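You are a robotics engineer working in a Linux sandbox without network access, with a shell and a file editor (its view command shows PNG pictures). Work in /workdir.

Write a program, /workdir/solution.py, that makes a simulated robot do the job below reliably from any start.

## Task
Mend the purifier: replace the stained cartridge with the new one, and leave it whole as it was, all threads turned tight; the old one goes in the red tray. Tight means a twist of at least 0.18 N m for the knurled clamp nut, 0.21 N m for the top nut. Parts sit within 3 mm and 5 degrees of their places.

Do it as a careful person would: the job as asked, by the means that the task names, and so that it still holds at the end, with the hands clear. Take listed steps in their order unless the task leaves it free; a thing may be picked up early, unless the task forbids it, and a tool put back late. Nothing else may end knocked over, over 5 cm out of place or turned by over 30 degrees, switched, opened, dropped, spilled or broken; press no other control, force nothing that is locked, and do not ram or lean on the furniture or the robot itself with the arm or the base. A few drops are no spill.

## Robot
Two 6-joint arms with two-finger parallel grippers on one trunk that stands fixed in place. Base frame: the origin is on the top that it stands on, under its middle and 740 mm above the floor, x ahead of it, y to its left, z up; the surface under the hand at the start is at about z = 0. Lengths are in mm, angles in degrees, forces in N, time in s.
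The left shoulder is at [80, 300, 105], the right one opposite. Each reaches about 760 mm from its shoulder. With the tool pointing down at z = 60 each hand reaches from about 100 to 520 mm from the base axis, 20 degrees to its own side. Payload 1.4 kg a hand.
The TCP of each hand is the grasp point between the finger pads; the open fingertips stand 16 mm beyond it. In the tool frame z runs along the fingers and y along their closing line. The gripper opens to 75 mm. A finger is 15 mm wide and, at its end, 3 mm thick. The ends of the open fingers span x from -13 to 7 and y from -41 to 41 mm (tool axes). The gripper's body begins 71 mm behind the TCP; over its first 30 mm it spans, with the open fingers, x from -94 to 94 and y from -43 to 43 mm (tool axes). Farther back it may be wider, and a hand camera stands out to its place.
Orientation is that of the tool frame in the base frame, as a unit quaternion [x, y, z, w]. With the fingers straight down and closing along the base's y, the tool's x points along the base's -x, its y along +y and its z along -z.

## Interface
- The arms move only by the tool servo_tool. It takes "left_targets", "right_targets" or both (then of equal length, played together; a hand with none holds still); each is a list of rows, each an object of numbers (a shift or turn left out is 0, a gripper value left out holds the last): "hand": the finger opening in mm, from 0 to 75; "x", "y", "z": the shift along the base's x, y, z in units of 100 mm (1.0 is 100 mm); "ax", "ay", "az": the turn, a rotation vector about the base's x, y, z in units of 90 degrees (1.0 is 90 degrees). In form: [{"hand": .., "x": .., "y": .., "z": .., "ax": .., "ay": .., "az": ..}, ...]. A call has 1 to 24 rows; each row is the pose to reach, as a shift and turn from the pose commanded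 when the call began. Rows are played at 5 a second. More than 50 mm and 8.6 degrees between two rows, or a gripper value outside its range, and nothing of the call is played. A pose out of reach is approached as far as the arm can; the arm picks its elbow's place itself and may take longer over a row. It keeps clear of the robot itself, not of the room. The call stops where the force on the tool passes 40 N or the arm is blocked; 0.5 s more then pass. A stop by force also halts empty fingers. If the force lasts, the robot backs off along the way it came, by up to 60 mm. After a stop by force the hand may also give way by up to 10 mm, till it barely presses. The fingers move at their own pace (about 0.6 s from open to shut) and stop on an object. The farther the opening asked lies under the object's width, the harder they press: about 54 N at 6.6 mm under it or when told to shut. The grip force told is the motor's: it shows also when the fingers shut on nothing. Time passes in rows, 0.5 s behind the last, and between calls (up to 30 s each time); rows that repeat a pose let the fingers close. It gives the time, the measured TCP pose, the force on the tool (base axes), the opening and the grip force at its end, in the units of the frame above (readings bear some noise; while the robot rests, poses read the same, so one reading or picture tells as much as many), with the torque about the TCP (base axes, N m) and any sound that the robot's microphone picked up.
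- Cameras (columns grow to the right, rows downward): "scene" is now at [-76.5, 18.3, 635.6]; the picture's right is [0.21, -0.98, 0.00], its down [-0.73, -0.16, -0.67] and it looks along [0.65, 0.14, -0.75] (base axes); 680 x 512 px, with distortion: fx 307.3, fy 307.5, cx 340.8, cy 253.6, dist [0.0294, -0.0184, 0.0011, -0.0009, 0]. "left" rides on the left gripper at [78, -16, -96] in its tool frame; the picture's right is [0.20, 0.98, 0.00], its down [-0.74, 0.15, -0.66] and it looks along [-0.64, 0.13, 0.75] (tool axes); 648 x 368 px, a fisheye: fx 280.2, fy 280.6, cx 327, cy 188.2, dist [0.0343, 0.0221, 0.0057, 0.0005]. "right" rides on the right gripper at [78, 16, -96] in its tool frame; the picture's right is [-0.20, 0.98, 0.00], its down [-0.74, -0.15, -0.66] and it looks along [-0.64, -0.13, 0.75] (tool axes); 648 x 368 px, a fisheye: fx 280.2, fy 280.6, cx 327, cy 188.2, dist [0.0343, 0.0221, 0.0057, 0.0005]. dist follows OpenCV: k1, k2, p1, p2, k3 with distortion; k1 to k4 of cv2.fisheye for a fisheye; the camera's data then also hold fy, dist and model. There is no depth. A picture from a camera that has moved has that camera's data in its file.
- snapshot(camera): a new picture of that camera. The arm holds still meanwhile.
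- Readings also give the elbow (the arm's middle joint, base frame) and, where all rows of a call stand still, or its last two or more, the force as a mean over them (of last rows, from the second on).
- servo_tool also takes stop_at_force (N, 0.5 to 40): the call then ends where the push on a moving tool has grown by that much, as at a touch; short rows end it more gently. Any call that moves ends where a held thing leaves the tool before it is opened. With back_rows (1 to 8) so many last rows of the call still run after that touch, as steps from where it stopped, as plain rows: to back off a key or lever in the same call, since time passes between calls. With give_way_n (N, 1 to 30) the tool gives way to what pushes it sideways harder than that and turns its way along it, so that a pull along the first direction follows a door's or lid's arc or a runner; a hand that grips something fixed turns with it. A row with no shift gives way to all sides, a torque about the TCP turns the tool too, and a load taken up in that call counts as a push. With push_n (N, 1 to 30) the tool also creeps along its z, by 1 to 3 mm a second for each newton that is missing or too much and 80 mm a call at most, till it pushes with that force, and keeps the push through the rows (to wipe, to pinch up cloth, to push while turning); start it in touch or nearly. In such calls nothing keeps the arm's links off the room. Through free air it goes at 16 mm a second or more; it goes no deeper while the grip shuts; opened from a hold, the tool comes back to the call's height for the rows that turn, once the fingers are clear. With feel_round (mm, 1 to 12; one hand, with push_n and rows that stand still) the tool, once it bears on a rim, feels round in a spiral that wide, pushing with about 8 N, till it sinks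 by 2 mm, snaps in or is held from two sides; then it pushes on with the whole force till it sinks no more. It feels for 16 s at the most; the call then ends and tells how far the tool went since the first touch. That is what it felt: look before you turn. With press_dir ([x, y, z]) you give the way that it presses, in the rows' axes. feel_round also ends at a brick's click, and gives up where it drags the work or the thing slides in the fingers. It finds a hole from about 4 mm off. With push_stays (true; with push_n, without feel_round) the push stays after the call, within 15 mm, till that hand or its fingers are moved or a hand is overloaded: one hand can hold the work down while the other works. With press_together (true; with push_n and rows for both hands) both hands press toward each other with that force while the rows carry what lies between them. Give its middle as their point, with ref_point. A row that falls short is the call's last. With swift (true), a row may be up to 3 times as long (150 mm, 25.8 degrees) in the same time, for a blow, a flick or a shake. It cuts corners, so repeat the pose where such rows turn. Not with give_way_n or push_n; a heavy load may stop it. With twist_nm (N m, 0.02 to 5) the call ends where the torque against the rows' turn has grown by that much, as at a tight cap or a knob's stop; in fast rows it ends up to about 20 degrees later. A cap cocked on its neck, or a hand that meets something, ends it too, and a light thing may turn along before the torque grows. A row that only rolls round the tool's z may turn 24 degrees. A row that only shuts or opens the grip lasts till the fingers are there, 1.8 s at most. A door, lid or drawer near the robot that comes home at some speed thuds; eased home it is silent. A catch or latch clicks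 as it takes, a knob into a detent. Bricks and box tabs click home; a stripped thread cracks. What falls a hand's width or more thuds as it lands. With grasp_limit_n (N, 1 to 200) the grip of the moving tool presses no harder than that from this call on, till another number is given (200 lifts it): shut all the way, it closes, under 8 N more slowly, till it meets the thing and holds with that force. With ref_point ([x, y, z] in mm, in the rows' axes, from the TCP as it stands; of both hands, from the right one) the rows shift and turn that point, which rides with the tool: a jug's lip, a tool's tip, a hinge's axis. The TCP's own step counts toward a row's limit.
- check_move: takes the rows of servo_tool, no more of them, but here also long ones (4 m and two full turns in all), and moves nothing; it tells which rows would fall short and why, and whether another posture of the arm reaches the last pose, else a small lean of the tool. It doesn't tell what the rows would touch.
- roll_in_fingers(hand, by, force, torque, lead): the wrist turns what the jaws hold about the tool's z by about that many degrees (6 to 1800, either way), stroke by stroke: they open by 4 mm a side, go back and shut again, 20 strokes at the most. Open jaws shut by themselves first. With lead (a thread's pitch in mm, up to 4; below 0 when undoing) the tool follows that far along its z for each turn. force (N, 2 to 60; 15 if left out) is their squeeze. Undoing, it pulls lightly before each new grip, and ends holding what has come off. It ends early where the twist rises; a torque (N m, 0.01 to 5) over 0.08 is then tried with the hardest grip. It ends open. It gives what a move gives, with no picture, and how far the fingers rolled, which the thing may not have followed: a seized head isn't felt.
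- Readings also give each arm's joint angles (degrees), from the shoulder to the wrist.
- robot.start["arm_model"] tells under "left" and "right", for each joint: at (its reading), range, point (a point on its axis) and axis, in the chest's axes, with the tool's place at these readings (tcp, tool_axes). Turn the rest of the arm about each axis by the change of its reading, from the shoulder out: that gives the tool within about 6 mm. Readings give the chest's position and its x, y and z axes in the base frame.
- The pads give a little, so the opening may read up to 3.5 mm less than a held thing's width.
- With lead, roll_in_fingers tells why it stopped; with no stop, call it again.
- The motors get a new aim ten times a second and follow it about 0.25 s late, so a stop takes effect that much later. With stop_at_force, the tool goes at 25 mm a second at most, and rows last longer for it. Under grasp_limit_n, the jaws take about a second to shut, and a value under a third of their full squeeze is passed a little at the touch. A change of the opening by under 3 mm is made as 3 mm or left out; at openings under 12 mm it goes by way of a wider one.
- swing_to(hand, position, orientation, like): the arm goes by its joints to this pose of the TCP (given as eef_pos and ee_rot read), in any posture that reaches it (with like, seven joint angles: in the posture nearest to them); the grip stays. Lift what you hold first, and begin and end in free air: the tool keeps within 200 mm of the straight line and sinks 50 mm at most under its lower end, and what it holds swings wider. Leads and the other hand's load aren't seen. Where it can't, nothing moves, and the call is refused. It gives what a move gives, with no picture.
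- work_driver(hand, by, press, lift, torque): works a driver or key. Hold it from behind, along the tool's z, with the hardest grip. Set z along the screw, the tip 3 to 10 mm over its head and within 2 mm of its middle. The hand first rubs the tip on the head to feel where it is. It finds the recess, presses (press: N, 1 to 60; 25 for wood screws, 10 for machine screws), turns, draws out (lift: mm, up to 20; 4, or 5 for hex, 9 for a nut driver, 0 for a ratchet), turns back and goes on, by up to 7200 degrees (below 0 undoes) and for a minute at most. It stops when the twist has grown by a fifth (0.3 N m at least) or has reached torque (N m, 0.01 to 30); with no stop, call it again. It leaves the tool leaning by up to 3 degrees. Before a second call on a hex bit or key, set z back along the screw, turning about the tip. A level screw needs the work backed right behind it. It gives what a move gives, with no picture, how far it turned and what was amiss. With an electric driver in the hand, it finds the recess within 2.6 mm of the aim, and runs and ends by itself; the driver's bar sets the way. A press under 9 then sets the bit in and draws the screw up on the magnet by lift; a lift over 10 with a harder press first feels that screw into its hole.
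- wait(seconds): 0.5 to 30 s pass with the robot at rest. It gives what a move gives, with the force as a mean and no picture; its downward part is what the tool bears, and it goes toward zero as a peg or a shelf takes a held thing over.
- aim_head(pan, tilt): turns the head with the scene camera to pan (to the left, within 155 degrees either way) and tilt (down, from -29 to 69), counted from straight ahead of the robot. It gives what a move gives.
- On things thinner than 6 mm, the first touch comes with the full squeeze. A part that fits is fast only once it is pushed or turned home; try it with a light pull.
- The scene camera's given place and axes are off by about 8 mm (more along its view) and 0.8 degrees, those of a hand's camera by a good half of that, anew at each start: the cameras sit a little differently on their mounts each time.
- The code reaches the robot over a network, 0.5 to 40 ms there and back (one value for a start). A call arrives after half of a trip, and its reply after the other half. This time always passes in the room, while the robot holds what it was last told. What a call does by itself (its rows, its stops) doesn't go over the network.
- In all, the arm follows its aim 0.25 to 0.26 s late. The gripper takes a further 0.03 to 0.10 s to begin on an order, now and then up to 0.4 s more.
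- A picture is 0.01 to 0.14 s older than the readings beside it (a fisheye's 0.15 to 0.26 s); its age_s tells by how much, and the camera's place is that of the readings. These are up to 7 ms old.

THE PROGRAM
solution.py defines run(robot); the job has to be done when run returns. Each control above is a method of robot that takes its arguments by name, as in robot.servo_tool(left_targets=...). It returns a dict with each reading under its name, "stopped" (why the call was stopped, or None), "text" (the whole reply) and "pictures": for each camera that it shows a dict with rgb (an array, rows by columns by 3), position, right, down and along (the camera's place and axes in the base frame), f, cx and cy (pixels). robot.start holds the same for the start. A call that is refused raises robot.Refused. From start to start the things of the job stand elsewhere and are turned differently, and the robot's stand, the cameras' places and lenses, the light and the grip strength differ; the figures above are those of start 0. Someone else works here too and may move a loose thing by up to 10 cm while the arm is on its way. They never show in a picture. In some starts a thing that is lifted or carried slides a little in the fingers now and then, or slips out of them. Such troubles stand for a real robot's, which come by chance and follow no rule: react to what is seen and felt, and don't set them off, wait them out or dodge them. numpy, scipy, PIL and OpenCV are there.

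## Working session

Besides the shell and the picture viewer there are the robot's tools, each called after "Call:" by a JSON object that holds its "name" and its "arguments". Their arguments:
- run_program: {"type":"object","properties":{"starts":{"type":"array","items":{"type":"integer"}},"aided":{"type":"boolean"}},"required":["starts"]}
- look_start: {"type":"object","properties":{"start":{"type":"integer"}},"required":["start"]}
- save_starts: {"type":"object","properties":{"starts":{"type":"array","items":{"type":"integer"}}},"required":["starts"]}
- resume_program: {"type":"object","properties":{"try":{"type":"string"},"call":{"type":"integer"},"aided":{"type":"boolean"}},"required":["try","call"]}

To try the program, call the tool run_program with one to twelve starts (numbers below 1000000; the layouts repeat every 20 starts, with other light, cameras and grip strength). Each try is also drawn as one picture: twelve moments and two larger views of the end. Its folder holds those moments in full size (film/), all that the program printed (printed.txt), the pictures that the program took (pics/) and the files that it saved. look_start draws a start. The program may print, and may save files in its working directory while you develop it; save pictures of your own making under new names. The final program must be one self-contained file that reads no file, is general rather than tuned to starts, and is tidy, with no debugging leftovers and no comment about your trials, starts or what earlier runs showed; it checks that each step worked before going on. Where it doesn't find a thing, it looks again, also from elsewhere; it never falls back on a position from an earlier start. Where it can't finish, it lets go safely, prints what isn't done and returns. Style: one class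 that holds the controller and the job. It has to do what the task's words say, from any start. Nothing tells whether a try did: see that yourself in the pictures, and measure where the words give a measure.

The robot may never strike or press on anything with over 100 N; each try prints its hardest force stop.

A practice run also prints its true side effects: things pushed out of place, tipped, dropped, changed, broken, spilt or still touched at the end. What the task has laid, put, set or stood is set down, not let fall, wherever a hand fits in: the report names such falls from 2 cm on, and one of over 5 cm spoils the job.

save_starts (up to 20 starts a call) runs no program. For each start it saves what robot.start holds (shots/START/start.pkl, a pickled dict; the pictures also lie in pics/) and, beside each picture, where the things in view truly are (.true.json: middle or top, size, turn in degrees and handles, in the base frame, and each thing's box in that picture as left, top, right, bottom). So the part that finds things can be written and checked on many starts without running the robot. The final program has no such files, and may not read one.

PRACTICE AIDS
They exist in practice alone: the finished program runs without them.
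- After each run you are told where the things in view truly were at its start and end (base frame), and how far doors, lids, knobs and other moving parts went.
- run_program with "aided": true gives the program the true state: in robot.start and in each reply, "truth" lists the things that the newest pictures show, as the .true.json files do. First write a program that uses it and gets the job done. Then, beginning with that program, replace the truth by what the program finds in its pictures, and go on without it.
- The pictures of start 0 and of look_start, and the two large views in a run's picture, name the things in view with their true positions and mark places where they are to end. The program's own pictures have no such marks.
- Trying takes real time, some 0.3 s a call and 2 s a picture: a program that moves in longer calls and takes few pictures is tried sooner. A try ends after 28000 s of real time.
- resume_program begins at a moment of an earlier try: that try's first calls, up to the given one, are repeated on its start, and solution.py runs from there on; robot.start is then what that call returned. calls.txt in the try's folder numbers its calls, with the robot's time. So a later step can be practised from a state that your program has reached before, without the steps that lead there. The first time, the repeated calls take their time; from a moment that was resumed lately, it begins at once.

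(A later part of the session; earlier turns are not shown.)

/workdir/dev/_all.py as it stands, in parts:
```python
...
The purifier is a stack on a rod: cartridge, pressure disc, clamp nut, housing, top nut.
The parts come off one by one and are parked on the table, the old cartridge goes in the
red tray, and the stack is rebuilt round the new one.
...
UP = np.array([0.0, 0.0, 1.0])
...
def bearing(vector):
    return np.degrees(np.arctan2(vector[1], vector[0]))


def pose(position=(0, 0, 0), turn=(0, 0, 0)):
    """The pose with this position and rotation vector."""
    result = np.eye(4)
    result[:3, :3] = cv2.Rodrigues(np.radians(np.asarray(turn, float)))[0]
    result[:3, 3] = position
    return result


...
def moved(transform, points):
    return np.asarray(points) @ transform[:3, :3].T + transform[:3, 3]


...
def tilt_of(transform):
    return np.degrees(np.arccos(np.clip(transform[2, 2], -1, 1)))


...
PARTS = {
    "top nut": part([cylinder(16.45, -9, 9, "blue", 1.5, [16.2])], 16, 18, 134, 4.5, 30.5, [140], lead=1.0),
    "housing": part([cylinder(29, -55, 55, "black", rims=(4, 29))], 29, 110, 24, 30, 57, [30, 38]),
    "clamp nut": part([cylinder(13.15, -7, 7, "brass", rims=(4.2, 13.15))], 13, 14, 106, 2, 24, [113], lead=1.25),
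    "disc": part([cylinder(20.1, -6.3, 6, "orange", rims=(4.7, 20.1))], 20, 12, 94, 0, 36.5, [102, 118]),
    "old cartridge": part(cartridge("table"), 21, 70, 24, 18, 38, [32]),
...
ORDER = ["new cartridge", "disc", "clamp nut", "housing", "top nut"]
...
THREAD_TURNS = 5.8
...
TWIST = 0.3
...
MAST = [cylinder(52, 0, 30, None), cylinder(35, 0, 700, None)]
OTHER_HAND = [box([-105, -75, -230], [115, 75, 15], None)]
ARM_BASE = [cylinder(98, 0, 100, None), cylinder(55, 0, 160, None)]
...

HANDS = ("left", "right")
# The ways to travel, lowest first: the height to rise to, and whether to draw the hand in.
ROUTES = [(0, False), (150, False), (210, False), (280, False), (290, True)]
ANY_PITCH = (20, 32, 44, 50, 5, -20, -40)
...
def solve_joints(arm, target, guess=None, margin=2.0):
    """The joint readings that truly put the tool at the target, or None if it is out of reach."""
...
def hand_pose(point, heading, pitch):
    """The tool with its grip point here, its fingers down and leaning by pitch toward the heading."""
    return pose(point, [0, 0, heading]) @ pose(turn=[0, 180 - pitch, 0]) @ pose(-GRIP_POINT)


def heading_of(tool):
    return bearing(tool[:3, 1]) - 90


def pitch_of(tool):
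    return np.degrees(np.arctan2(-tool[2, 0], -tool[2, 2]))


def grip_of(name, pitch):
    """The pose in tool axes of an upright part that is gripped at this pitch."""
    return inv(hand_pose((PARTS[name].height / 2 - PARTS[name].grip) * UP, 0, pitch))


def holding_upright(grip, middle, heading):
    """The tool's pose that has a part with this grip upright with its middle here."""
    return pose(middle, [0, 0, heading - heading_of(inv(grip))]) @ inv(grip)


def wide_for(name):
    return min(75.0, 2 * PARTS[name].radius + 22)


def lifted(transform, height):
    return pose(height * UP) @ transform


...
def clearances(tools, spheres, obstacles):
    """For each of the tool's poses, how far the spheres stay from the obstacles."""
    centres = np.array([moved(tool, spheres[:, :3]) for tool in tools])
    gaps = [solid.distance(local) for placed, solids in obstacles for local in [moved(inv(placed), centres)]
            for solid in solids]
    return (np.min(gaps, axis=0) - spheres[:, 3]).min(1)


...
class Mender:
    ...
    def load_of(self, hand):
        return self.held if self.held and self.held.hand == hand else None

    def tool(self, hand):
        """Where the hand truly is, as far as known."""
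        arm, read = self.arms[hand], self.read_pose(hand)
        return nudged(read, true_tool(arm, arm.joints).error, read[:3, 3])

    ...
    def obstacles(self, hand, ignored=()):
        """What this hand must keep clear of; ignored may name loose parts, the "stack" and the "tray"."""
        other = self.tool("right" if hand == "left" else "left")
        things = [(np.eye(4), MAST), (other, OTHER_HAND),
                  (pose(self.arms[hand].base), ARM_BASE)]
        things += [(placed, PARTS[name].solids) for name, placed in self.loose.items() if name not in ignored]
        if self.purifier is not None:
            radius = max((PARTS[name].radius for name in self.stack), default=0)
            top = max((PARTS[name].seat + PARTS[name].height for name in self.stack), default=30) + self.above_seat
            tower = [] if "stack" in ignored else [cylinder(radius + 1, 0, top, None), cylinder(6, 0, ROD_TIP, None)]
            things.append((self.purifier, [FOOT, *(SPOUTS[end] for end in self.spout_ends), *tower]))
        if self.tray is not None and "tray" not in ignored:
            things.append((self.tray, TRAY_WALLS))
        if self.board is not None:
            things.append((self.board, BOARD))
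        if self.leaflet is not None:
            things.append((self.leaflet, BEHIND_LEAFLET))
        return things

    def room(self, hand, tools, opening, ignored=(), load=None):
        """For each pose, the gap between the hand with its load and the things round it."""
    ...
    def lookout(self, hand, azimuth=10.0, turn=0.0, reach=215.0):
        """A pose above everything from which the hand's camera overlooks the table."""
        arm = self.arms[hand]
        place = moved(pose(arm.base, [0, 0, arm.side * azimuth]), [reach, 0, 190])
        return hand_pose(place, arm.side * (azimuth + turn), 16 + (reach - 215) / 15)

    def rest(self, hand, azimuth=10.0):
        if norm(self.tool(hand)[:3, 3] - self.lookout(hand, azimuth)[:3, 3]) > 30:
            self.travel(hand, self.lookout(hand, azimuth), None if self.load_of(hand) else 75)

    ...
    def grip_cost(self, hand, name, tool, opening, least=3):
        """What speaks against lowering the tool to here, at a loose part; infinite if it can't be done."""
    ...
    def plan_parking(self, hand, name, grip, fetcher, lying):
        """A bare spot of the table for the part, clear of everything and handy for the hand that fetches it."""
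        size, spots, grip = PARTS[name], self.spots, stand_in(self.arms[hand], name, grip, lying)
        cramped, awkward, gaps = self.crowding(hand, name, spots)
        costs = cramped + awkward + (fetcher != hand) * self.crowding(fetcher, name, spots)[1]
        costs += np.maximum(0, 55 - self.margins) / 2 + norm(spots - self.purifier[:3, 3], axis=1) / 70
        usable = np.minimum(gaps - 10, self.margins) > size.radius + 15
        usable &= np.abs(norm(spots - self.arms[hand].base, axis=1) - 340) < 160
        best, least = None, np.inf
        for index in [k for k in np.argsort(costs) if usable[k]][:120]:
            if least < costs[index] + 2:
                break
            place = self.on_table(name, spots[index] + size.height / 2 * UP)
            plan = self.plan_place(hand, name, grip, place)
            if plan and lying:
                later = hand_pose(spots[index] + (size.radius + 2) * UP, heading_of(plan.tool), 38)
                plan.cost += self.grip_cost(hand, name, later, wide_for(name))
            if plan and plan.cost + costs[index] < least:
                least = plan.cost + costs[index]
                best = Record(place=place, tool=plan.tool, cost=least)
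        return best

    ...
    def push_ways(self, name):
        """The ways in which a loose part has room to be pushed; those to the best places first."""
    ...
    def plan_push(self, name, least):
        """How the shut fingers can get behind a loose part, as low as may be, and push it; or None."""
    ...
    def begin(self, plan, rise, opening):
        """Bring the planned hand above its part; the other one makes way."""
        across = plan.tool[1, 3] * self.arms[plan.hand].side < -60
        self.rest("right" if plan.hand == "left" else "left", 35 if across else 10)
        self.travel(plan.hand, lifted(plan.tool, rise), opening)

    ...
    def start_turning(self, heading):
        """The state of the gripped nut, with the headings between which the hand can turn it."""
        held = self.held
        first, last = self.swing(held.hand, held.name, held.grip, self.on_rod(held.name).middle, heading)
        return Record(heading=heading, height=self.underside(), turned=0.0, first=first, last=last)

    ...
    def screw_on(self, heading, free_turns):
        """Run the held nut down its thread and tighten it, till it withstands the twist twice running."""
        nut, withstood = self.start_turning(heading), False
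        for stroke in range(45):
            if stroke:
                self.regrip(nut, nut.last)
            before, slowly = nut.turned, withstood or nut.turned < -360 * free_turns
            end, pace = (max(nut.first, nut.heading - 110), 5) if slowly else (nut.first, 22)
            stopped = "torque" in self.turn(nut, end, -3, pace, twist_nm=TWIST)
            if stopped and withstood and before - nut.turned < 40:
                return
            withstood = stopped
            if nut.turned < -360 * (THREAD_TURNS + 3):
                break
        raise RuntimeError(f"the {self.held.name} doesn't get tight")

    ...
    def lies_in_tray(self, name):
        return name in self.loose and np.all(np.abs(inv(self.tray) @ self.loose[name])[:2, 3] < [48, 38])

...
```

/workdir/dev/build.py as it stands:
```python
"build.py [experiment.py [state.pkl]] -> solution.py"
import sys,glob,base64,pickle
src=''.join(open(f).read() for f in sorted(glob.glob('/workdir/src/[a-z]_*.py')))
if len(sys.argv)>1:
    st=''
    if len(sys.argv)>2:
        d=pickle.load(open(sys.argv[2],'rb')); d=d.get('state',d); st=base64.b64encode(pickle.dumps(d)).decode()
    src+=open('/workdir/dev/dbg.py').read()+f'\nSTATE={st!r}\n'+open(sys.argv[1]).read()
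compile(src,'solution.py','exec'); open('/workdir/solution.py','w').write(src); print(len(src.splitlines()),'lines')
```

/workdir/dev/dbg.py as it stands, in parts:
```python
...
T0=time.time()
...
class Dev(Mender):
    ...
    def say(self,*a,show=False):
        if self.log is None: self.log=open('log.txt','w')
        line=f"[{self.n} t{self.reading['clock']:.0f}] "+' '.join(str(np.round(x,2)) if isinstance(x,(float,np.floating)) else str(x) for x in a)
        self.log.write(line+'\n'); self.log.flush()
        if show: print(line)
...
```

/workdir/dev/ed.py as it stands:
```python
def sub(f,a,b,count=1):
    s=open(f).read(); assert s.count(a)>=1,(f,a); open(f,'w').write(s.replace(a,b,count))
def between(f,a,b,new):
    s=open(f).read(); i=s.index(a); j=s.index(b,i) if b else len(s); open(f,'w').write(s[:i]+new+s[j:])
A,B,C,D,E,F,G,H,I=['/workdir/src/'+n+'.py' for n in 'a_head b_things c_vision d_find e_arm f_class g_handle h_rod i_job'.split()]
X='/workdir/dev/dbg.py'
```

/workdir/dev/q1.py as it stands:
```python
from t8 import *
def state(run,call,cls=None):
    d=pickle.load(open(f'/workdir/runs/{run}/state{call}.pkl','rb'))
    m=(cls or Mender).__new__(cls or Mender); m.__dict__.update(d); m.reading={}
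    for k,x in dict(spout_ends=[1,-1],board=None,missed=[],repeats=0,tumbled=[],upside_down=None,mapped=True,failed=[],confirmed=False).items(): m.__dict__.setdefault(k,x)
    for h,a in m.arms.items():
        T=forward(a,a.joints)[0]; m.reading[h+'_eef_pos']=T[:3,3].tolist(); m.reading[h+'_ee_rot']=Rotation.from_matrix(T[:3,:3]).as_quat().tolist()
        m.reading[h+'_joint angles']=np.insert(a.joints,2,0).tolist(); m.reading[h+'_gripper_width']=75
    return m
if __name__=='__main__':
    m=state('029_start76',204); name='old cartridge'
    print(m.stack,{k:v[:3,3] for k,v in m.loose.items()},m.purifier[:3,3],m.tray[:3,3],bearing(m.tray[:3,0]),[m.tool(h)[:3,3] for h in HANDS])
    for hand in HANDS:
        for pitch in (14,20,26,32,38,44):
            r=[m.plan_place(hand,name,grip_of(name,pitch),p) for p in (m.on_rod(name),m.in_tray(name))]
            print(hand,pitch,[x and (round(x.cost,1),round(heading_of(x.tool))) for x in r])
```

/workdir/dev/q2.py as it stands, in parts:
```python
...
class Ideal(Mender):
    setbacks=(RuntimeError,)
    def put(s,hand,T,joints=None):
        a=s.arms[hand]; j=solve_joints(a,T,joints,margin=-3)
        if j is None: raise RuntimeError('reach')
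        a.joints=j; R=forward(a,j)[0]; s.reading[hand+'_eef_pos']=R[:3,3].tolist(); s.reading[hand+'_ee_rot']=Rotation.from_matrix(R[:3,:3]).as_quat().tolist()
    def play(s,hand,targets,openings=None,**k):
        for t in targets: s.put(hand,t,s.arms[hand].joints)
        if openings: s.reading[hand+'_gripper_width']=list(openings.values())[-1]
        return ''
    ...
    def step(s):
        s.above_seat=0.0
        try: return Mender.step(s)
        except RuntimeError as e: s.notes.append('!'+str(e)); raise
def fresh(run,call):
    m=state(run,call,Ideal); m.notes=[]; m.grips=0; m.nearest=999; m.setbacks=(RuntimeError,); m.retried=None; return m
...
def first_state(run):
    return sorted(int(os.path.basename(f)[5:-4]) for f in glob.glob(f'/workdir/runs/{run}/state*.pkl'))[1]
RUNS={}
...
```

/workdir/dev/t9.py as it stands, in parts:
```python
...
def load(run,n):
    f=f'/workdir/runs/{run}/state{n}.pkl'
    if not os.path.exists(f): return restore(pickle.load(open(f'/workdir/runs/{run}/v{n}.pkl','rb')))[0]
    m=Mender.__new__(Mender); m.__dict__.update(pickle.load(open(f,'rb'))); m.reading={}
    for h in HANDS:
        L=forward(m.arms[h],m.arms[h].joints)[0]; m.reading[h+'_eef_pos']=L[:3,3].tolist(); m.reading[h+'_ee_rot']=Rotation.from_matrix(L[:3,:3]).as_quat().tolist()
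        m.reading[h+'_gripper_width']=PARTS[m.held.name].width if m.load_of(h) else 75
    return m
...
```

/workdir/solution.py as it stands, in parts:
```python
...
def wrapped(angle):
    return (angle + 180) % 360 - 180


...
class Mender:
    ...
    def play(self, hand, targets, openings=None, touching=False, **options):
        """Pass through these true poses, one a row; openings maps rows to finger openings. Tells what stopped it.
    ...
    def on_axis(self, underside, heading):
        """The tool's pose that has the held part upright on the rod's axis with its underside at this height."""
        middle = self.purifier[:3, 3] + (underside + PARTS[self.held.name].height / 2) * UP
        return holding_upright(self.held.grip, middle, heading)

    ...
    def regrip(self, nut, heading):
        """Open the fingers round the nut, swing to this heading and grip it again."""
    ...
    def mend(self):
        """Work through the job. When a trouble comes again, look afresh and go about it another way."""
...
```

```bash
cd /workdir; cp -r src src_ctx11_start; cd dev; cat > q3.py <<'E'
"planning-only: the next part lies somewhere at random, one hand hovers over it"
from q2 import *
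import io,contextlib,collections
part,parts,N=map(int,sys.argv[1:4]); tally=collections.Counter()
for k in sorted(RUNS)[part::parts]:
    run=RUNS[k][-1]; m=fresh(run,first_state(run)); rng=np.random.default_rng(k); stages=[]
    with contextlib.redirect_stdout(io.StringIO()):
        while True:
            if not m.held and not m.stack[-1:]==['old cartridge'] and 'old cartridge' not in m.stack: stages.append(copy.deepcopy(m))
            if not m.step(): break
    for trial in range(N):
        m=copy.deepcopy(stages[rng.integers(len(stages)-1)]); m.notes=[]; m.grips=0
        name='old cartridge' if rng.random()<.3 else ORDER[len(m.fitted)]; size=PARTS[name]
        for _ in range(999):
            p=np.array([rng.uniform(110,470),rng.uniform(-420,450),0])
            if min(clearances([pose(p+15*UP)],np.zeros((1,4)),m.obstacles(h,[name]))[0] for h in HANDS)>(size.radius+8 if size.height<20 else size.height/2+12): break
        lying=size.height>20 and rng.random()<.4
        m.loose[name]=pose(p+size.radius*UP,[0,0,rng.uniform(0,360)])@pose(turn=[0,90,0]) if lying else pose(p+size.height/2*UP)
        hand=HANDS[int(p[1]<0)] if rng.random()<.7 else HANDS[rng.integers(2)]
        try: m.put(hand,hand_pose(p+(size.height+32)*UP,bearing(p-m.arms[hand].base),26)); m.rest(HANDS[hand=='left'])
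        except RuntimeError: pass
        goal=len(m.fitted)+(name!='old cartridge'); troubles=[]; t=time.time()
        while len(troubles)<4 and (len(m.fitted)<goal or not m.lies_in_tray('old cartridge')) and time.time()-t<60:
            try: m.step()
            except RuntimeError as e:
                m.repeats=troubles.count(str(e)); m.mapped=not m.repeats; troubles.append(str(e))
        ok=len(m.fitted)>=goal and m.lies_in_tray('old cartridge'); tally[min(m.grips,5) if ok else 'fail']+=1; tally['setbacks']+=len(troubles)
        if m.grips>3 or troubles or not ok: print(k,trial,name,p[:2].round(),'lying'*lying,'ok' if ok else 'FAIL',m.grips,' '.join(m.notes)[:110],flush=True)
print(dict(tally))
E
export OMP_NUM_THREADS=1; (timeout 560 python q3.py 0 2 8 > /tmp/q3_0.txt 2>&1 & timeout 560 python q3.py 1 2 8 > /tmp/q3_1.txt 2>&1; wait); sort -n /tmp/q3_?.txt | cut -c1-170
```

```text
{1: 53, 'setbacks': 10, 2: 18, 3: 4, 5: 5}
1 4 clamp nut [ 305. -179.]  FAIL 0 push seek push seek push seek push seek push seek push seek push seek push seek !the clamp nut could not be pi
1 6 old cartridge [132. 138.]  ok 17 old:l old:l old:l old:l old:l old:l old:l old:l !the old cartridge could not be picked up old:l old:l old:l ol
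1 7 old cartridge [356. 265.] lying ok 18 old:l old:l old:l old:l old:l old:l old:l old:l old:l !the old cartridge could not be picked up old:l old:l ol
5 0 housing [ 257. -381.] lying ok 22 hou:r hou:r hou:r hou:r hou:r hou:r hou:r hou:r hou:r hou:r !the housing could not be stood up hou:r hou:r hou
8 0 housing [423. -80.]  ok 17 hou:r hou:r hou:r hou:r hou:r hou:r hou:r hou:r !the housing could not be picked up hou:r hou:r hou:r hou:r ho
9 0 old cartridge [327. 256.]  ok 17 old:l old:l old:l old:l old:l old:l old:l old:l !the old cartridge could not be picked up old:l old:l old:l ol
9 4 old cartridge [156. 418.] lying ok 19 old:l old:l old:l old:l old:l old:l old:l old:l old:l old:l !the old cartridge could not be picked up old:l ol
13 5 old cartridge [378.  60.]  ok 17 old:l old:l old:l old:l old:l old:l old:l old:l !the old cartridge could not be picked up old:l old:l old:l ol
14 7 old cartridge [223.  12.] lying ok 18 old:l old:l old:l old:l old:l old:l old:l old:l old:l !the old cartridge could not be picked up old:l old:l ol
15 1 old cartridge [ 369. -120.]  ok 19 old:l old:l old:l old:l old:l old:l old:l old:l old:l old:l !the old cartridge could not be picked up old:l ol
16 1 old cartridge [210. 411.] lying ok 19 push old:l old:l old:l old:l old:l old:l old:l old:l old:l old:l !the old cartridge could not be picked up old
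16 2 old cartridge [249. 249.]  ok 17 old:l old:l old:l old:l old:l old:l old:l old:l !the old cartridge could not be picked up old:l old:l old:l ol
16 3 old cartridge [461. 335.]  ok 17 old:l old:l old:l old:l old:l old:l old:l old:l !the old cartridge could not be picked up old:l old:l old:l ol
```

```bash
cd /workdir/dev; cat /tmp/q3_0.txt | tail -3 | cut -c1-200; python - <<'E'
from ed import *
sub(F,'''        """What this hand must keep clear of; ignored may name loose parts, the "stack" and the "tray"."""
        other = self.tool("right" if hand == "left" else "left")
        things = [(np.eye(4), MAST), (other, OTHER_HAND),
                  (pose(self.arms[hand].base), ARM_BASE)]
''','''        """What this hand must keep clear of; ignored may name loose parts, the "stack" and the "tray".

        Before an empty hand goes to a part, the other one makes way."""
        makes_way = ignored and not self.load_of(hand)
        other = self.lookout(OTHER[hand]) if makes_way else self.tool(OTHER[hand])
        things = [(np.eye(4), MAST), (other, OTHER_HAND), (pose(self.arms[hand].base), ARM_BASE)]
''')
sub(G,'self.rest("right" if plan.hand == "left" else "left", 35','self.rest(OTHER[plan.hand], 35')
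sub(B,'HANDS = ("left", "right")\n','HANDS = ("left", "right")\nOTHER = {"left": "right", "right": "left"}\n')
E
export OMP_NUM_THREADS=1; (timeout 560 python q3.py 0 2 8 > /tmp/q3_0.txt 2>&1 & timeout 560 python q3.py 1 2 8 > /tmp/q3_1.txt 2>&1; wait); sort -n /tmp/q3_?.txt | cut -c1-170
```

```text
16 2 old cartridge [249. 249.]  ok 17 old:l old:l old:l old:l old:l old:l old:l old:l !the old cartridge could not be picked up old:l old:l old:l ol
16 3 old cartridge [461. 335.]  ok 17 old:l old:l old:l old:l old:l old:l old:l old:l !the old cartridge could not be picked up old:l old:l old:l ol
{1: 53, 'setbacks': 10, 2: 18, 3: 4, 5: 5}
{1: 59, 'setbacks': 0, 2: 16, 3: 5}
{2: 18, 'setbacks': 0, 1: 57, 3: 5}
```

```bash
cd /workdir/dev; export OMP_NUM_THREADS=1; (python q3.py 0 2 40 > /tmp/q3_0.txt 2>&1 & python q3.py 1 2 40 > /tmp/q3_1.txt 2>&1; wait); sort -n /tmp/q3_?.txt | cut -c1-170
```

```text
Still running in the background as job /tmp/bash_jobs.1000/02501e49b46b (pid 7682).
```

```bash
sort -n /tmp/q3_?.txt | cut -c1-190
```

```text
3 35 housing [ 379. -364.] lying ok 23 hou:r hou:l hou:l hou:l hou:l hou:l hou:l hou:l hou:l hou:l !the housing could not be stood up hou:l hou:l hou
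5 17 clamp nut [325. 215.]  FAIL 0 push seek push seek push seek push seek push seek push seek push seek push seek !the clamp nut could not be pi
11 14 housing [169. 449.] lying ok 23 hou:l hou:l hou:l hou:l hou:l hou:l hou:l hou:l hou:l hou:l !the housing could not be stood up hou:l hou:l hou
11 28 housing [153. -56.] lying ok 4 hou:r hou:r hou:r hou:l
16 14 housing [ 290. -228.] lying ok 4 hou:r hou:l hou:l hou:l
```

```bash
cd /workdir/dev; sort -n /tmp/q3_?.txt | cut -c1-190; python - <<'E'
s=open('q3.py').read()
s=s.replace("part,parts,N=map(int,sys.argv[1:4]); tally=collections.Counter()\nfor k in sorted(RUNS)[part::parts]:\n","def cases(k,N):\n")
i=s.index("        goal=len(m.fitted)")
s=s[:i]+'''        yield trial,m,name,p,lying
def solve(m,name):
    goal=len(m.fitted)+(name!='old cartridge'); troubles=[]; t=time.time()
    while len(troubles)<4 and (len(m.fitted)<goal or not m.lies_in_tray('old cartridge')) and time.time()-t<60:
        try: m.step()
        except RuntimeError as e:
            m.repeats=troubles.count(str(e)); m.mapped=not m.repeats; troubles.append(str(e))
    return len(m.fitted)>=goal and m.lies_in_tray('old cartridge'),troubles
if __name__=='__main__':
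    part,parts,N=map(int,sys.argv[1:4]); tally=collections.Counter()
    for k in sorted(RUNS)[part::parts]:
        for trial,m,name,p,lying in cases(k,N):
            before=copy.deepcopy(m); ok,troubles=solve(m,name); tally[min(m.grips,5) if ok else 'fail']+=1; tally['setbacks']+=len(troubles)
            if m.grips>3 or troubles or not ok:
                print(k,trial,name,p[:2].round(),'lying'*lying,'ok' if ok else 'FAIL',m.grips,' '.join(m.notes)[:110],flush=True)
                pickle.dump((before.__dict__,name),open(f'/tmp/case_{k}_{trial}.pkl','wb'))
    print(dict(tally))
'''
open('q3.py','w').write(s)
E
cat > q4.py <<'E'
from q3 import *
k,n=map(int,sys.argv[1:3])
if not os.path.exists(f'/tmp/case_{k}_{n}.pkl'):
    for trial,m,name,p,lying in cases(k,n+1): pass
    pickle.dump((m.__dict__,name),open(f'/tmp/case_{k}_{n}.pkl','wb'))
d,name=pickle.load(open(f'/tmp/case_{k}_{n}.pkl','rb')); m=Ideal.__new__(Ideal); m.__dict__.update(d)
print('pur',m.purifier[:2,3].round(),round(bearing(m.purifier[:3,0])),'tray',m.tray[:2,3].round(),round(bearing(m.tray[:3,0])),'board',m.board is not None and m.board[:2,3].round(),'leaf',m.leaflet[:2,3].round(),{a:b[:2,3].round() for a,b in m.loose.items()},m.stack)
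_park=Ideal.park
def park(s,fetcher=None,lying=False):
    h=s.held.hand; g=s.held.grip; _park(s,fetcher,lying); T=s.loose[name]
    if s.grips<6: print('  park',h,'for',fetcher,'lying',lying,'pitch',round(pitch_of(inv(g))),'->',T[:3,3].round(),'tilt',round(tilt_of(T)),'axis',round(bearing(T[:3,2])))
Ideal.park=park
if __name__=='__main__':
    T=m.loose[name]; print(name,T[:3,3].round(),round(bearing(T[:3,2]))); print(solve(m,name),m.grips)
E
python q4.py 3 35 & python q4.py 11 14 > /tmp/b.txt; wait; cat /tmp/b.txt
```

```text
{1: 282, 'setbacks': 3, 2: 86, 3: 29, 4: 1, 'fail': 1, 5: 1}
{2: 95, 'setbacks': 7, 1: 276, 5: 2, 3: 24, 'fail': 2, 4: 1}
3 35 housing [ 379. -364.] lying ok 23 hou:r hou:l hou:l hou:l hou:l hou:l hou:l hou:l hou:l hou:l !the housing could not be stood up hou:l hou:l hou
5 17 clamp nut [325. 215.]  FAIL 0 push seek push seek push seek push seek push seek push seek push seek push seek !the clamp nut could not be pi
11 14 housing [169. 449.] lying ok 23 hou:l hou:l hou:l hou:l hou:l hou:l hou:l hou:l hou:l hou:l !the housing could not be stood up hou:l hou:l hou
11 28 housing [153. -56.] lying ok 4 hou:r hou:r hou:r hou:l
16 14 housing [ 290. -228.] lying ok 4 hou:r hou:l hou:l hou:l
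17 22 clamp nut [431.  98.]  FAIL 0 push seek push seek push seek push seek push seek push seek push seek push seek !the clamp nut could not be pi
18 16 disc [ 208. -293.]  FAIL 0 push seek push seek push seek push seek push seek push seek push seek push seek !the disc could not be picked 
18 27 housing [ 185. -144.] lying ok 22 push hou:l hou:l hou:l hou:l hou:l hou:l hou:l hou:l hou:l !the housing could not be stood up hou:l hou:l hou:
pur [202.  93.] 80 tray [ 314. -216.] 113 board [319. 231.] leaf [515. 225.] {'top nut': array([360.,  80.]), 'housing': array([ 379., -364.]), 'old cartridge': array([ 314., -216.])} ['new cartridge', 'disc', 'clamp nut']
housing [ 379. -364.   29.] -48
  park right for left lying True pitch -85 -> [120. -20.  29.] tilt 90 axis -102
  park left for left lying True pitch -85 -> [320. 420.  29.] tilt 90 axis -155
  park left for left lying True pitch -85 -> [320. 420.  29.] tilt 90 axis -155
  park left for left lying True pitch -85 -> [320. 420.  29.] tilt 90 axis -155
  park left for left lying True pitch -85 -> [320. 420.  29.] tilt 90 axis -155
(np.True_, ['the housing could not be stood up', 'the housing could not be stood up']) 23
pur [118. 106.] 119 tray [ 237. -187.] 114 board [239. 301.] leaf [435. 225.] {'top nut': array([300., 140.]), 'housing': array([169., 449.]), 'old cartridge': array([ 237., -187.])} ['new cartridge', 'disc', 'clamp nut']
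housing [169. 449.  29.] 88
  park left for left lying True pitch -85 -> [280. 480.  29.] tilt 90 axis -141
  park left for left lying True pitch -85 -> [280. 480.  29.] tilt 90 axis -141
  park left for left lying True pitch -85 -> [280. 480.  29.] tilt 90 axis -141
  park left for left lying True pitch -85 -> [280. 480.  29.] tilt 90 axis -141
  park left for left lying True pitch -85 -> [280. 480.  29.] tilt 90 axis -141
(np.True_, ['the housing could not be stood up', 'the housing could not be stood up']) 23
```

```bash
cd /workdir/dev; cat > q5.py <<'E'
from q4 import *
class Stop(Exception): pass
_p=Ideal.park
def park(s,*a,**k):
    _p(s,*a,**k)
    if s.grips>=3: raise Stop
Ideal.park=park
try: solve(m,name)
except Stop: pass
size,placed=PARTS[name],m.loose[name]; print(placed[:3,3].round(),bearing(placed[:3,2]))
for hand,turn,pitch in product(['left'],(180,0),(38,44,-40,-46)):
    gripped = placed @ pose(turn=[0, turn, 0])
    point = moved(gripped, (size.height / 2 - size.grip) * UP) + 2 * UP
    tool = hand_pose(point, bearing(-pitch * gripped[:3, 2]), pitch)
    grip, cost = inv(tool) @ gripped, m.grip_cost(hand, name, tool, wide_for(name))
    j=solve_joints(m.arms[hand],tool,margin=4)
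    pk=m.plan_parking(hand,name,grip,'left',False) if cost<np.inf else None
    print(hand,turn,pitch,'hd',round(heading_of(tool)),'j',None if j is None else j.round(),'room',m.room(hand,[tool],75,[name]).round(),'cost',round(cost,1),'gp',round(pitch_of(inv(grip))),pk and (pk.place.middle.round(),round(pk.cost,1)))
E
python q5.py 3 35 & python q5.py 11 14 > /tmp/b.txt; wait; cat /tmp/b.txt
```

```text
pur [202.  93.] 80 tray [ 314. -216.] 113 board [319. 231.] leaf [515. 225.] {'top nut': array([360.,  80.]), 'housing': array([ 379., -364.]), 'old cartridge': array([ 314., -216.])} ['new cartridge', 'disc', 'clamp nut']
  park right for left lying True pitch -85 -> [120. -20.  29.] tilt 90 axis -102
  park left for left lying True pitch -85 -> [320. 420.  29.] tilt 90 axis -155
  park left for left lying True pitch -85 -> [320. 420.  29.] tilt 90 axis -155
[320. 420.  29.] -155.22628140531714
left 180 38 hd -155 j None room [50.] cost inf gp -52 None
left 180 44 hd -155 j None room [41.] cost inf gp -46 None
left 180 -40 hd 25 j None room [40.] cost inf gp 50 None
left 180 -46 hd 25 j None room [30.] cost inf gp 44 None
left 0 38 hd 25 j [-28. -26. 151.  17.  87.  -2.] room [-2.] cost inf gp -52 None
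left 0 44 hd 25 j [-29. -31. 157.  10.  87.  -2.] room [-4.] cost inf gp -46 None
left 0 -40 hd -155 j None room [26.] cost inf gp 50 None
left 0 -46 hd -155 j None room [24.] cost inf gp 44 None
pur [118. 106.] 119 tray [ 237. -187.] 114 board [239. 301.] leaf [435. 225.] {'top nut': array([300., 140.]), 'housing': array([169., 449.]), 'old cartridge': array([ 237., -187.])} ['new cartridge', 'disc', 'clamp nut']
  park left for left lying True pitch -85 -> [280. 480.  29.] tilt 90 axis -141
  park left for left lying True pitch -85 -> [280. 480.  29.] tilt 90 axis -141
  park left for left lying True pitch -85 -> [280. 480.  29.] tilt 90 axis -141
[280. 480.  29.] -140.69502077953356
left 180 38 hd -141 j None room [90.] cost inf gp -52 None
left 180 44 hd -141 j None room [46.] cost inf gp -46 None
left 180 -40 hd 39 j None room [61.] cost inf gp 50 None
left 180 -46 hd 39 j None room [30.] cost inf gp 44 None
left 0 38 hd 39 j [-33. -22. 148.  15.  93.   4.] room [-3.] cost inf gp -52 None
left 0 44 hd 39 j [-33. -27. 154.   8.  94.   4.] room [-6.] cost inf gp -46 None
left 0 -40 hd -141 j None room [20.] cost inf gp 50 None
left 0 -46 hd -141 j None room [9.] cost inf gp 44 None
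```

```bash
cd /workdir/dev; cat > q6.py <<'E'
from q4 import *
placed=m.loose[name]; print(name,placed[:3,3].round())
for h in HANDS:
    obs=m.obstacles(h,[name]); g=[round(clearances([pose(placed[:3,3])],np.zeros((1,4)),[o])[0]) for o in obs]; print(h,g)
print('ways',[round(bearing(w)) for w in m.push_ways(name)])
for least in (3,-2,-5): p=m.plan_push(name,least); print(least,p and (p.hand,bearing(p.way)))
best=[]
for h,hd,pitch in product(HANDS,range(0,360,15),ANY_PITCH+(0,10,-10)):
    t=holding_upright(grip_of(name,pitch),placed[:3,3],hd)
    if solve_joints(m.arms[h],t,margin=4) is not None: best.append((round(m.room(h,[lifted(t,r) for r in (0,15,30)],wide_for(name),[name]).min(),1),h,hd,pitch))
print(sorted(best)[-4:])
E
(python q6.py 5 17; python q6.py 17 22) > /tmp/a.txt & python q6.py 18 16 > /tmp/b.txt; wait; cat /tmp/a.txt /tmp/b.txt
```

```text
pur [347. 126.] 103 tray [ 251. -143.] 106 board [263. 375.] leaf [460. 325.] {'top nut': array([180.,  40.]), 'housing': array([360., 280.]), 'clamp nut': array([325., 215.]), 'old cartridge': array([ 251., -142.])} ['new cartridge', 'disc']
clamp nut [325. 215.   7.]
left [338, 503, 181, 211, 45, 344, 22, 282, 116, 107]
right [338, 185, 481, 211, 45, 344, 22, 282, 116, 107]
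ways [150, 120, 30, 180]
3 None
-2 None
-5 ('left', np.float64(29.999999999999996))
[(np.float64(-7.9), 'left', 45, 32), (np.float64(-7.9), 'right', 45, 32), (np.float64(-6.9), 'left', 270, 10), (np.float64(-5.4), 'left', 345, 32)]
pur [356. 164.] 86 tray [ 322. -168.] 121 board [318. 352.] leaf [485. 275.] {'top nut': array([220.,  80.]), 'housing': array([240., 500.]), 'clamp nut': array([431.,  98.]), 'old cartridge': array([ 322., -168.])} ['new cartridge', 'disc']
clamp nut [431.  98.   7.]
left [390, 426, 325, 196, 416, 266, 24, 205, 221, 17]
right [390, 275, 446, 196, 416, 266, 24, 205, 221, 17]
ways [90]
3 None
-2 None
-5 None
[(np.float64(-9.3), 'left', 15, 5), (np.float64(-9.2), 'left', 60, -10), (np.float64(-8.9), 'left', 75, -20), (np.float64(-7.5), 'left', 30, 5)]
pur [281.  45.] 53 tray [ 294. -304.] 81 board [309. 200.] leaf [490.  50.] {'top nut': array([380., 360.]), 'housing': array([280., 480.]), 'clamp nut': array([140., -40.]), 'disc': array([ 208., -293.]), 'old cartridge': array([ 294., -304.])} ['new cartridge']
disc [ 208. -293.    6.]
left [307, 149, 513, 659, 748, 249, 65, 232, 32, 452, 236]
right [307, 558, 50, 659, 748, 249, 65, 232, 32, 452, 236]
ways [90, -90, 120, -120]
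3 None
-2 None
-5 None
[(np.float64(-6.5), 'right', 300, -10), (np.float64(-6.1), 'right', 330, 0), (np.float64(-5.1), 'right', 0, -10), (np.float64(-4.5), 'right', 315, 0)]
```

```bash
cd /workdir/dev; python - <<'E'
from ed import *
sub(G,'''                later = hand_pose(spots[index] + (size.radius + 2) * UP, heading_of(plan.tool), 38)
''','''                near_end = [size.grip - size.height / 2, 0, size.radius + 2]
                later = pose(spots[index], [0, 0, heading_of(plan.tool)]) @ hand_pose(near_end, 0, 38)
''')
sub(H,'''        """Run the held nut down its thread and tighten it, till it withstands the twist twice running."""
        nut, withstood = self.start_turning(heading), False
''','''        """Run the held nut down its thread and tighten it, till it withstands the twist twice running.

        One that hasn't been turned the whole length of the thread may only have caught, and is tried once more."""
        nut, withstood = self.start_turning(heading), 0
''')
sub(H,'''            stopped = "torque" in self.turn(nut, end, -3, pace, twist_nm=TWIST)
            if stopped and withstood and before - nut.turned < 40:
                return
            withstood = stopped
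''','''            if "torque" in self.turn(nut, end, -3, pace, twist_nm=TWIST):
                withstood = withstood + 1 if before - nut.turned < 40 else 1
            else:
                withstood = 0
            if withstood >= (2 if nut.turned < -360 * THREAD_TURNS else 3):
                return
''')
E
python q4.py 3 35 | tail -3 & python q4.py 11 14 | tail -3 > /tmp/b.txt; wait; cat /tmp/b.txt
for f in ../runs/0{29,30}*/log.txt; do grep "turn -.*torque" $f | sed 's/^\[\([0-9]*\) t[0-9]*\] *turn \(-[0-9]*\) .*/\2/' | tr '\n' ' '; echo " $(basename $(dirname $f))"; done; cat r7.py
```

```text
  park right for left lying True pitch -85 -> [140. -40.  29.] tilt 90 axis -137
  park right for left lying False pitch -52 -> [140. -40.  55.] tilt 0 axis 0
(np.True_, []) 3
  park left for left lying True pitch 70 -> [260. 480.  29.] tilt 90 axis -18
  park left for left lying False pitch 50 -> [280. 480.  55.] tilt 0 axis 0
(np.True_, []) 3
-2172 -2186 -2190 -2191  029_start61
-2222 -2233 -2170 -2173  029_start63
-2187 -2193 -2169 -2172  029_start64
-2174 -2186 -2168 -2171  029_start72
-2192 -2216  029_start73
-2208 -2221 -2089 -2154 -2178  029_start76
-2194 -2198 -2166 -2170  029_start77
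-2188 -2193 -2162 -2166  029_start79
-2200 -2218 -2168 -2170  029_start80
-2205 -2208 -2174 -2178  029_start81
-2202 -2205  029_start82
-2219 -2234 -2174 -2175  029_start83
-2190 -2192 -2171 -2173  030_start84
 030_start85
-2213 -2220 -2166 -2169  030_start86
-2197 -2217 -2165 -2167  030_start87
-2195 -2200 -2168 -2171  030_start88
-2151 -2154 -2180 -2182  030_start89
-2198 -2202 -2164 -2171  030_start90
-2201 -2203 -2168 -2171  030_start91
-2176 -2185 -2164 -2168  030_start92
 030_start93
-2197 -2199 -1898 -2173 -2174 -4 -5 -2165 -2169  030_start94
-2192 -2194 -2169 -2174  030_start95
import random
MOST_SETBACKS=8
class Dev2(Dev):
    """lets go of parts on purpose soon after they are lifted, to practise recovering them"""
    began=0; armed=None; left=4; done=(); chance=0.45
    def step(self):
        self.began=self.n; return Dev.step(self)
    def state(self): return {k:v for k,v in Dev.state(self).items() if k not in('armed',)}
    def call(self,control,**k):
        if self.n-self.began>330 or self.reading['clock']>1500: raise KeyboardInterrupt('step too long')
        return Dev.call(self,control,**k)
    def shut(self,hand,name,grip,*a):
        r=Dev.shut(self,hand,name,grip,*a); self.armed=None
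        if r and 'nut' in name and name not in self.done and name in self.stack: self.done=(*self.done,name); self.armed=(self.tool(hand)[:3,3],self.rng.uniform(24,45))
        return r
    def push(self,name):
        self.say('PUSH',name,self.loose[name][:3,3],self.loose[name][:3,2],show=True); Dev.push(self,name); self.say('PUSHED',self.loose[name][:3,3],self.loose[name][:3,2],show=True)
    def play(self,hand,targets,*a,**k):
        held=self.load_of(hand)
        if held and self.armed:
            far=[i for i,T in enumerate(targets) if norm(T[:3,3]-self.armed[0])>self.armed[1]]
            if far:
                i=far[0]; self.armed=None; self.left-=1; self.watch=(held.name,); rows=[*targets[:i+2]]; rows+=[rows[-1]]*(i+3-len(rows))
                self.held=None; Mender.play(self,hand,rows,{max(i-1,0):min(75,PARTS[held.name].width+7)},touching=k.get('touching',False)); self.held=held
                self.say('INDUCED',held.name,(self.tool(hand)@held.grip)[:3,3],show=True); self.check_hold(hand,'left the tool')
        return Dev.play(self,hand,targets,*a,**k)
def run(robot):
    m=Dev2(robot); m.rng=random.Random(int(abs(robot.start['pictures']['scene']['rgb'].astype(float).sum())))
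    if STATE: m.__dict__.update(pickle.loads(base64.b64decode(STATE)))
    try: m.mend()
    except BaseException: m.say(traceback.format_exc()[-300:],show=True)
    m.say('END fitted',len(m.fitted),f'wall {time.time()-T0:.0f}',show=True)
```

```bash
cd /workdir/dev; cat > m1.py <<'E'
MOST_SETBACKS=8
class Dev2(Dev):
    """measures the twist that undoes each nut, as delivered and as tightened"""
    def breakaway(self,tag):
        hand=self.held.hand; nut=self.start_turning(heading_of(self.tool(hand))); self.regrip(nut,nut.first); rows=[]
        for k in range(0,19):
            self.play(hand,[self.on_axis(nut.height,nut.first+2.5*k)]*3,touching=True)
            rows.append((wrapped(heading_of(self.tool(hand))-nut.first),self.reading[hand+'_ft_torque'][2]))
        a,t=np.array(rows).T; free=np.median(t[-3:])
        self.say('BREAK',self.held.name,tag,'turn',a.round(1).tolist(),'Tz',t.tolist())
        self.say('BREAKAWAY',self.held.name,tag,f'peak {np.abs(t).max():.2f} free {abs(free):.2f}',show=True)
        return nut.first+45
    def unscrew(self,heading):
        self.breakaway('as delivered'); hand=self.held.hand; nut=self.start_turning(heading_of(self.tool(hand))); self.regrip(nut,heading); Dev.unscrew(self,heading)
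    def screw_on(self,heading,free_turns):
        Dev.screw_on(self,heading,free_turns); heading=self.breakaway('tightened')
        Dev.screw_on(self,heading,-1); heading=self.breakaway('three stops'); Dev.screw_on(self,heading,-1)
def run(robot):
    m=Dev2(robot)
    try: m.mend()
    except BaseException: m.say(traceback.format_exc()[-500:],show=True)
    m.say('END fitted',len(m.fitted),f'wall {time.time()-T0:.0f}',show=True)
E
python build.py m1.py
```

```text
2053 lines
```

Call:
{"name": "run_program", "arguments": {"starts": [116,113,104,108]}}

```text
start 116: the program ran to its end; ended at 1019 s after 604 calls; force stops 0; side effects: none; picture: runs/032_start116/film.png
truly, at the start (base frame, mm): purifier foot middle [178.0, -76.0, 72.0], turned -70.0 degrees; new cartridge middle [242.0, 142.0, 43.0], turned 81.0 degrees; purifier housing middle [174.0, -65.0, 79.0], turned -70.0 degrees; top nut middle [174.0, -65.0, 143.0], turned -70.0 degrees; scrap top [216.0, -354.0, 4.0], turned -63.0 degrees; red tray middle [216.0, -354.0, 15.0], turned -63.0 degrees; purifier leaflet middle [478.0, 64.0, 133.0], turned -94.0 degrees; spare board middle [210.0, 140.0, 10.0], turned -90.0 degrees
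truly, at the end (base frame, mm): purifier foot middle [178.0, -76.0, 72.0], turned -69.0 degrees; purifier housing middle [173.0, -65.0, 79.0], turned -69.0 degrees; top nut middle [174.0, -64.0, 143.0], turned -26.0 degrees; stained cartridge middle [217.0, -355.0, 39.0], turned 144.0 degrees; scrap top [216.0, -354.0, 4.0], turned -63.0 degrees; red tray middle [216.0, -354.0, 15.0], turned -63.0 degrees; spare board middle [210.0, 140.0, 10.0], turned -90.0 degrees; purifier leaflet middle [478.0, 64.0, 133.0], turned -94.0 degrees
[56 t70] BREAKAWAY top nut as delivered peak 0.28 free 0.01
[153 t251] BREAKAWAY clamp nut as delivered peak 0.24 free 0.03
[407 t691] BREAKAWAY clamp nut tightened peak 0.37 free 0.03
[432 t727] BREAKAWAY clamp nut three stops peak 0.17 free 0.06
[570 t968] BREAKAWAY top nut tightened peak 0.34 free 0.04
[595 t1002] BREAKAWAY top nut three stops peak 0.31 free 0.04
The purifier is mended.
[604 t1019] END fitted 5 wall 4966

start 113: the program ran to its end; ended at 1008 s after 598 calls; force stops 0; side effects: none; picture: runs/032_start113/film.png
truly, at the start (base frame, mm): purifier foot middle [257.0, -50.0, 72.0], turned -124.0 degrees; new cartridge middle [369.0, 187.0, 19.0], turned -88.0 degrees; purifier housing middle [264.0, -39.0, 79.0], turned -124.0 degrees; top nut middle [264.0, -39.0, 143.0], turned -124.0 degrees; scrap top [267.0, -262.0, 4.0], turned -87.0 degrees; red tray middle [267.0, -262.0, 15.0], turned -87.0 degrees; purifier leaflet middle [524.0, 151.0, 133.0], turned -86.0 degrees; spare board middle [260.0, 190.0, 10.0], turned -90.0 degrees
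truly, at the end (base frame, mm): purifier foot middle [264.0, -61.0, 72.0], turned -120.0 degrees; new cartridge middle [270.0, -51.0, 59.0], turned -4.0 degrees; pressure disc middle [270.0, -51.0, 100.0], turned -116.0 degrees; purifier housing middle [269.0, -51.0, 79.0], turned -125.0 degrees; knurled clamp nut middle [270.0, -50.0, 113.0], turned -70.0 degrees; top nut middle [270.0, -50.0, 143.0], turned -140.0 degrees; stained cartridge middle [266.0, -262.0, 39.0], turned 166.0 degrees; scrap top [267.0, -262.0, 4.0], turned -87.0 degrees; red tray middle [267.0, -262.0, 15.0], turned -87.0 degrees; spare board middle [260.0, 190.0, 10.0], turned -90.0 degrees; purifier leaflet middle [524.0, 151.0, 133.0], turned -86.0 degrees
[75 t105] BREAKAWAY top nut as delivered peak 0.33 free 0.02
[163 t265] BREAKAWAY clamp nut as delivered peak 0.21 free 0.05
[395 t675] BREAKAWAY clamp nut tightened peak 0.66 free 0.34
[420 t709] BREAKAWAY clamp nut three stops peak 0.56 free 0.05
[563 t956] BREAKAWAY top nut tightened peak 0.27 free 0.04
[588 t990] BREAKAWAY top nut three stops peak 0.37 free 0.06
The purifier is mended.
[598 t1008] END fitted 5 wall 5063

start 104: the program ran to its end; ended at 999 s after 593 calls; force stops 0; side effects: none; picture: runs/032_start104/film.png
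truly, at the start (base frame, mm): purifier foot middle [372.0, -52.0, 72.0], turned -64.0 degrees; new cartridge middle [327.0, 158.0, 43.0], turned 100.0 degrees; purifier housing middle [367.0, -41.0, 79.0], turned -64.0 degrees; top nut middle [367.0, -41.0, 143.0], turned -64.0 degrees; scrap top [306.0, -307.0, 4.0], turned -91.0 degrees; red tray middle [306.0, -307.0, 15.0], turned -91.0 degrees; spare board middle [310.0, 190.0, 10.0], turned -90.0 degrees; purifier leaflet middle [583.0, 167.0, 133.0], turned -90.0 degrees
truly, at the end (base frame, mm): purifier foot middle [372.0, -52.0, 72.0], turned -64.0 degrees; new cartridge middle [367.0, -41.0, 59.0], turned 77.0 degrees; pressure disc middle [367.0, -41.0, 100.0], turned -56.0 degrees; purifier housing middle [366.0, -40.0, 79.0], turned -74.0 degrees; knurled clamp nut middle [367.0, -41.0, 113.0], turned 21.0 degrees; top nut middle [367.0, -41.0, 143.0], turned -29.0 degrees; stained cartridge middle [306.0, -307.0, 39.0], turned -99.0 degrees; scrap top [306.0, -307.0, 4.0], turned -91.0 degrees; red tray middle [306.0, -307.0, 15.0], turned -91.0 degrees; spare board middle [310.0, 190.0, 10.0], turned -90.0 degrees; purifier leaflet middle [583.0, 167.0, 133.0], turned -90.0 degrees
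[58 t68] BREAKAWAY top nut as delivered peak 0.29 free 0.05
[147 t234] BREAKAWAY clamp nut as delivered peak 0.21 free 0.05
Setback: the old cartridge slipped out of the fingers.
[397 t674] BREAKAWAY clamp nut tightened peak 0.24 free 0.01
[422 t707] BREAKAWAY clamp nut three stops peak 0.34 free 0.03
[558 t947] BREAKAWAY top nut tightened peak 0.36 free 0.03
[583 t980] BREAKAWAY top nut three stops peak 0.40 free 0.05
The purifier is mended.
[593 t998] END fitted 5 wall 5019

start 108: the program ran to its end; ended at 1008 s after 604 calls; force stops 0; side effects: none; picture: runs/032_start108/film.png
truly, at the start (base frame, mm): purifier foot middle [400.0, 132.0, 72.0], turned -91.0 degrees; new cartridge middle [327.0, 438.0, 19.0], turned 17.0 degrees; purifier housing middle [400.0, 144.0, 79.0], turned -91.0 degrees; top nut middle [400.0, 144.0, 143.0], turned -91.0 degrees; scrap top [296.0, -116.0, 4.0], turned -88.0 degrees; spare board middle [310.0, 340.0, 10.0], turned -90.0 degrees; purifier leaflet middle [607.0, 230.0, 133.0], turned -93.0 degrees; red tray middle [296.0, -116.0, 15.0], turned -88.0 degrees
truly, at the end (base frame, mm): purifier foot middle [395.0, 130.0, 72.0], turned -94.0 degrees; purifier housing middle [396.0, 142.0, 79.0], turned -87.0 degrees; top nut middle [396.0, 142.0, 143.0], turned -71.0 degrees; stained cartridge middle [295.0, -116.0, 39.0], turned -113.0 degrees; scrap top [296.0, -116.0, 4.0], turned -88.0 degrees; spare board middle [310.0, 340.0, 10.0], turned -90.0 degrees; red tray middle [296.0, -116.0, 15.0], turned -88.0 degrees; purifier leaflet middle [607.0, 230.0, 133.0], turned -93.0 degrees
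[80 t118] BREAKAWAY top nut as delivered peak 0.29 free 0.03
[169 t283] BREAKAWAY clamp nut as delivered peak 0.19 free 0.02
[403 t682] BREAKAWAY clamp nut tightened peak 0.20 free 0.03
[428 t718] BREAKAWAY clamp nut three stops peak 0.11 free 0.03
[569 t960] BREAKAWAY top nut tightened peak 0.30 free 0.00
[594 t993] BREAKAWAY top nut three stops peak 0.30 free 0.03
The purifier is mended.
[604 t1008] END fitted 5 wall 5123
```

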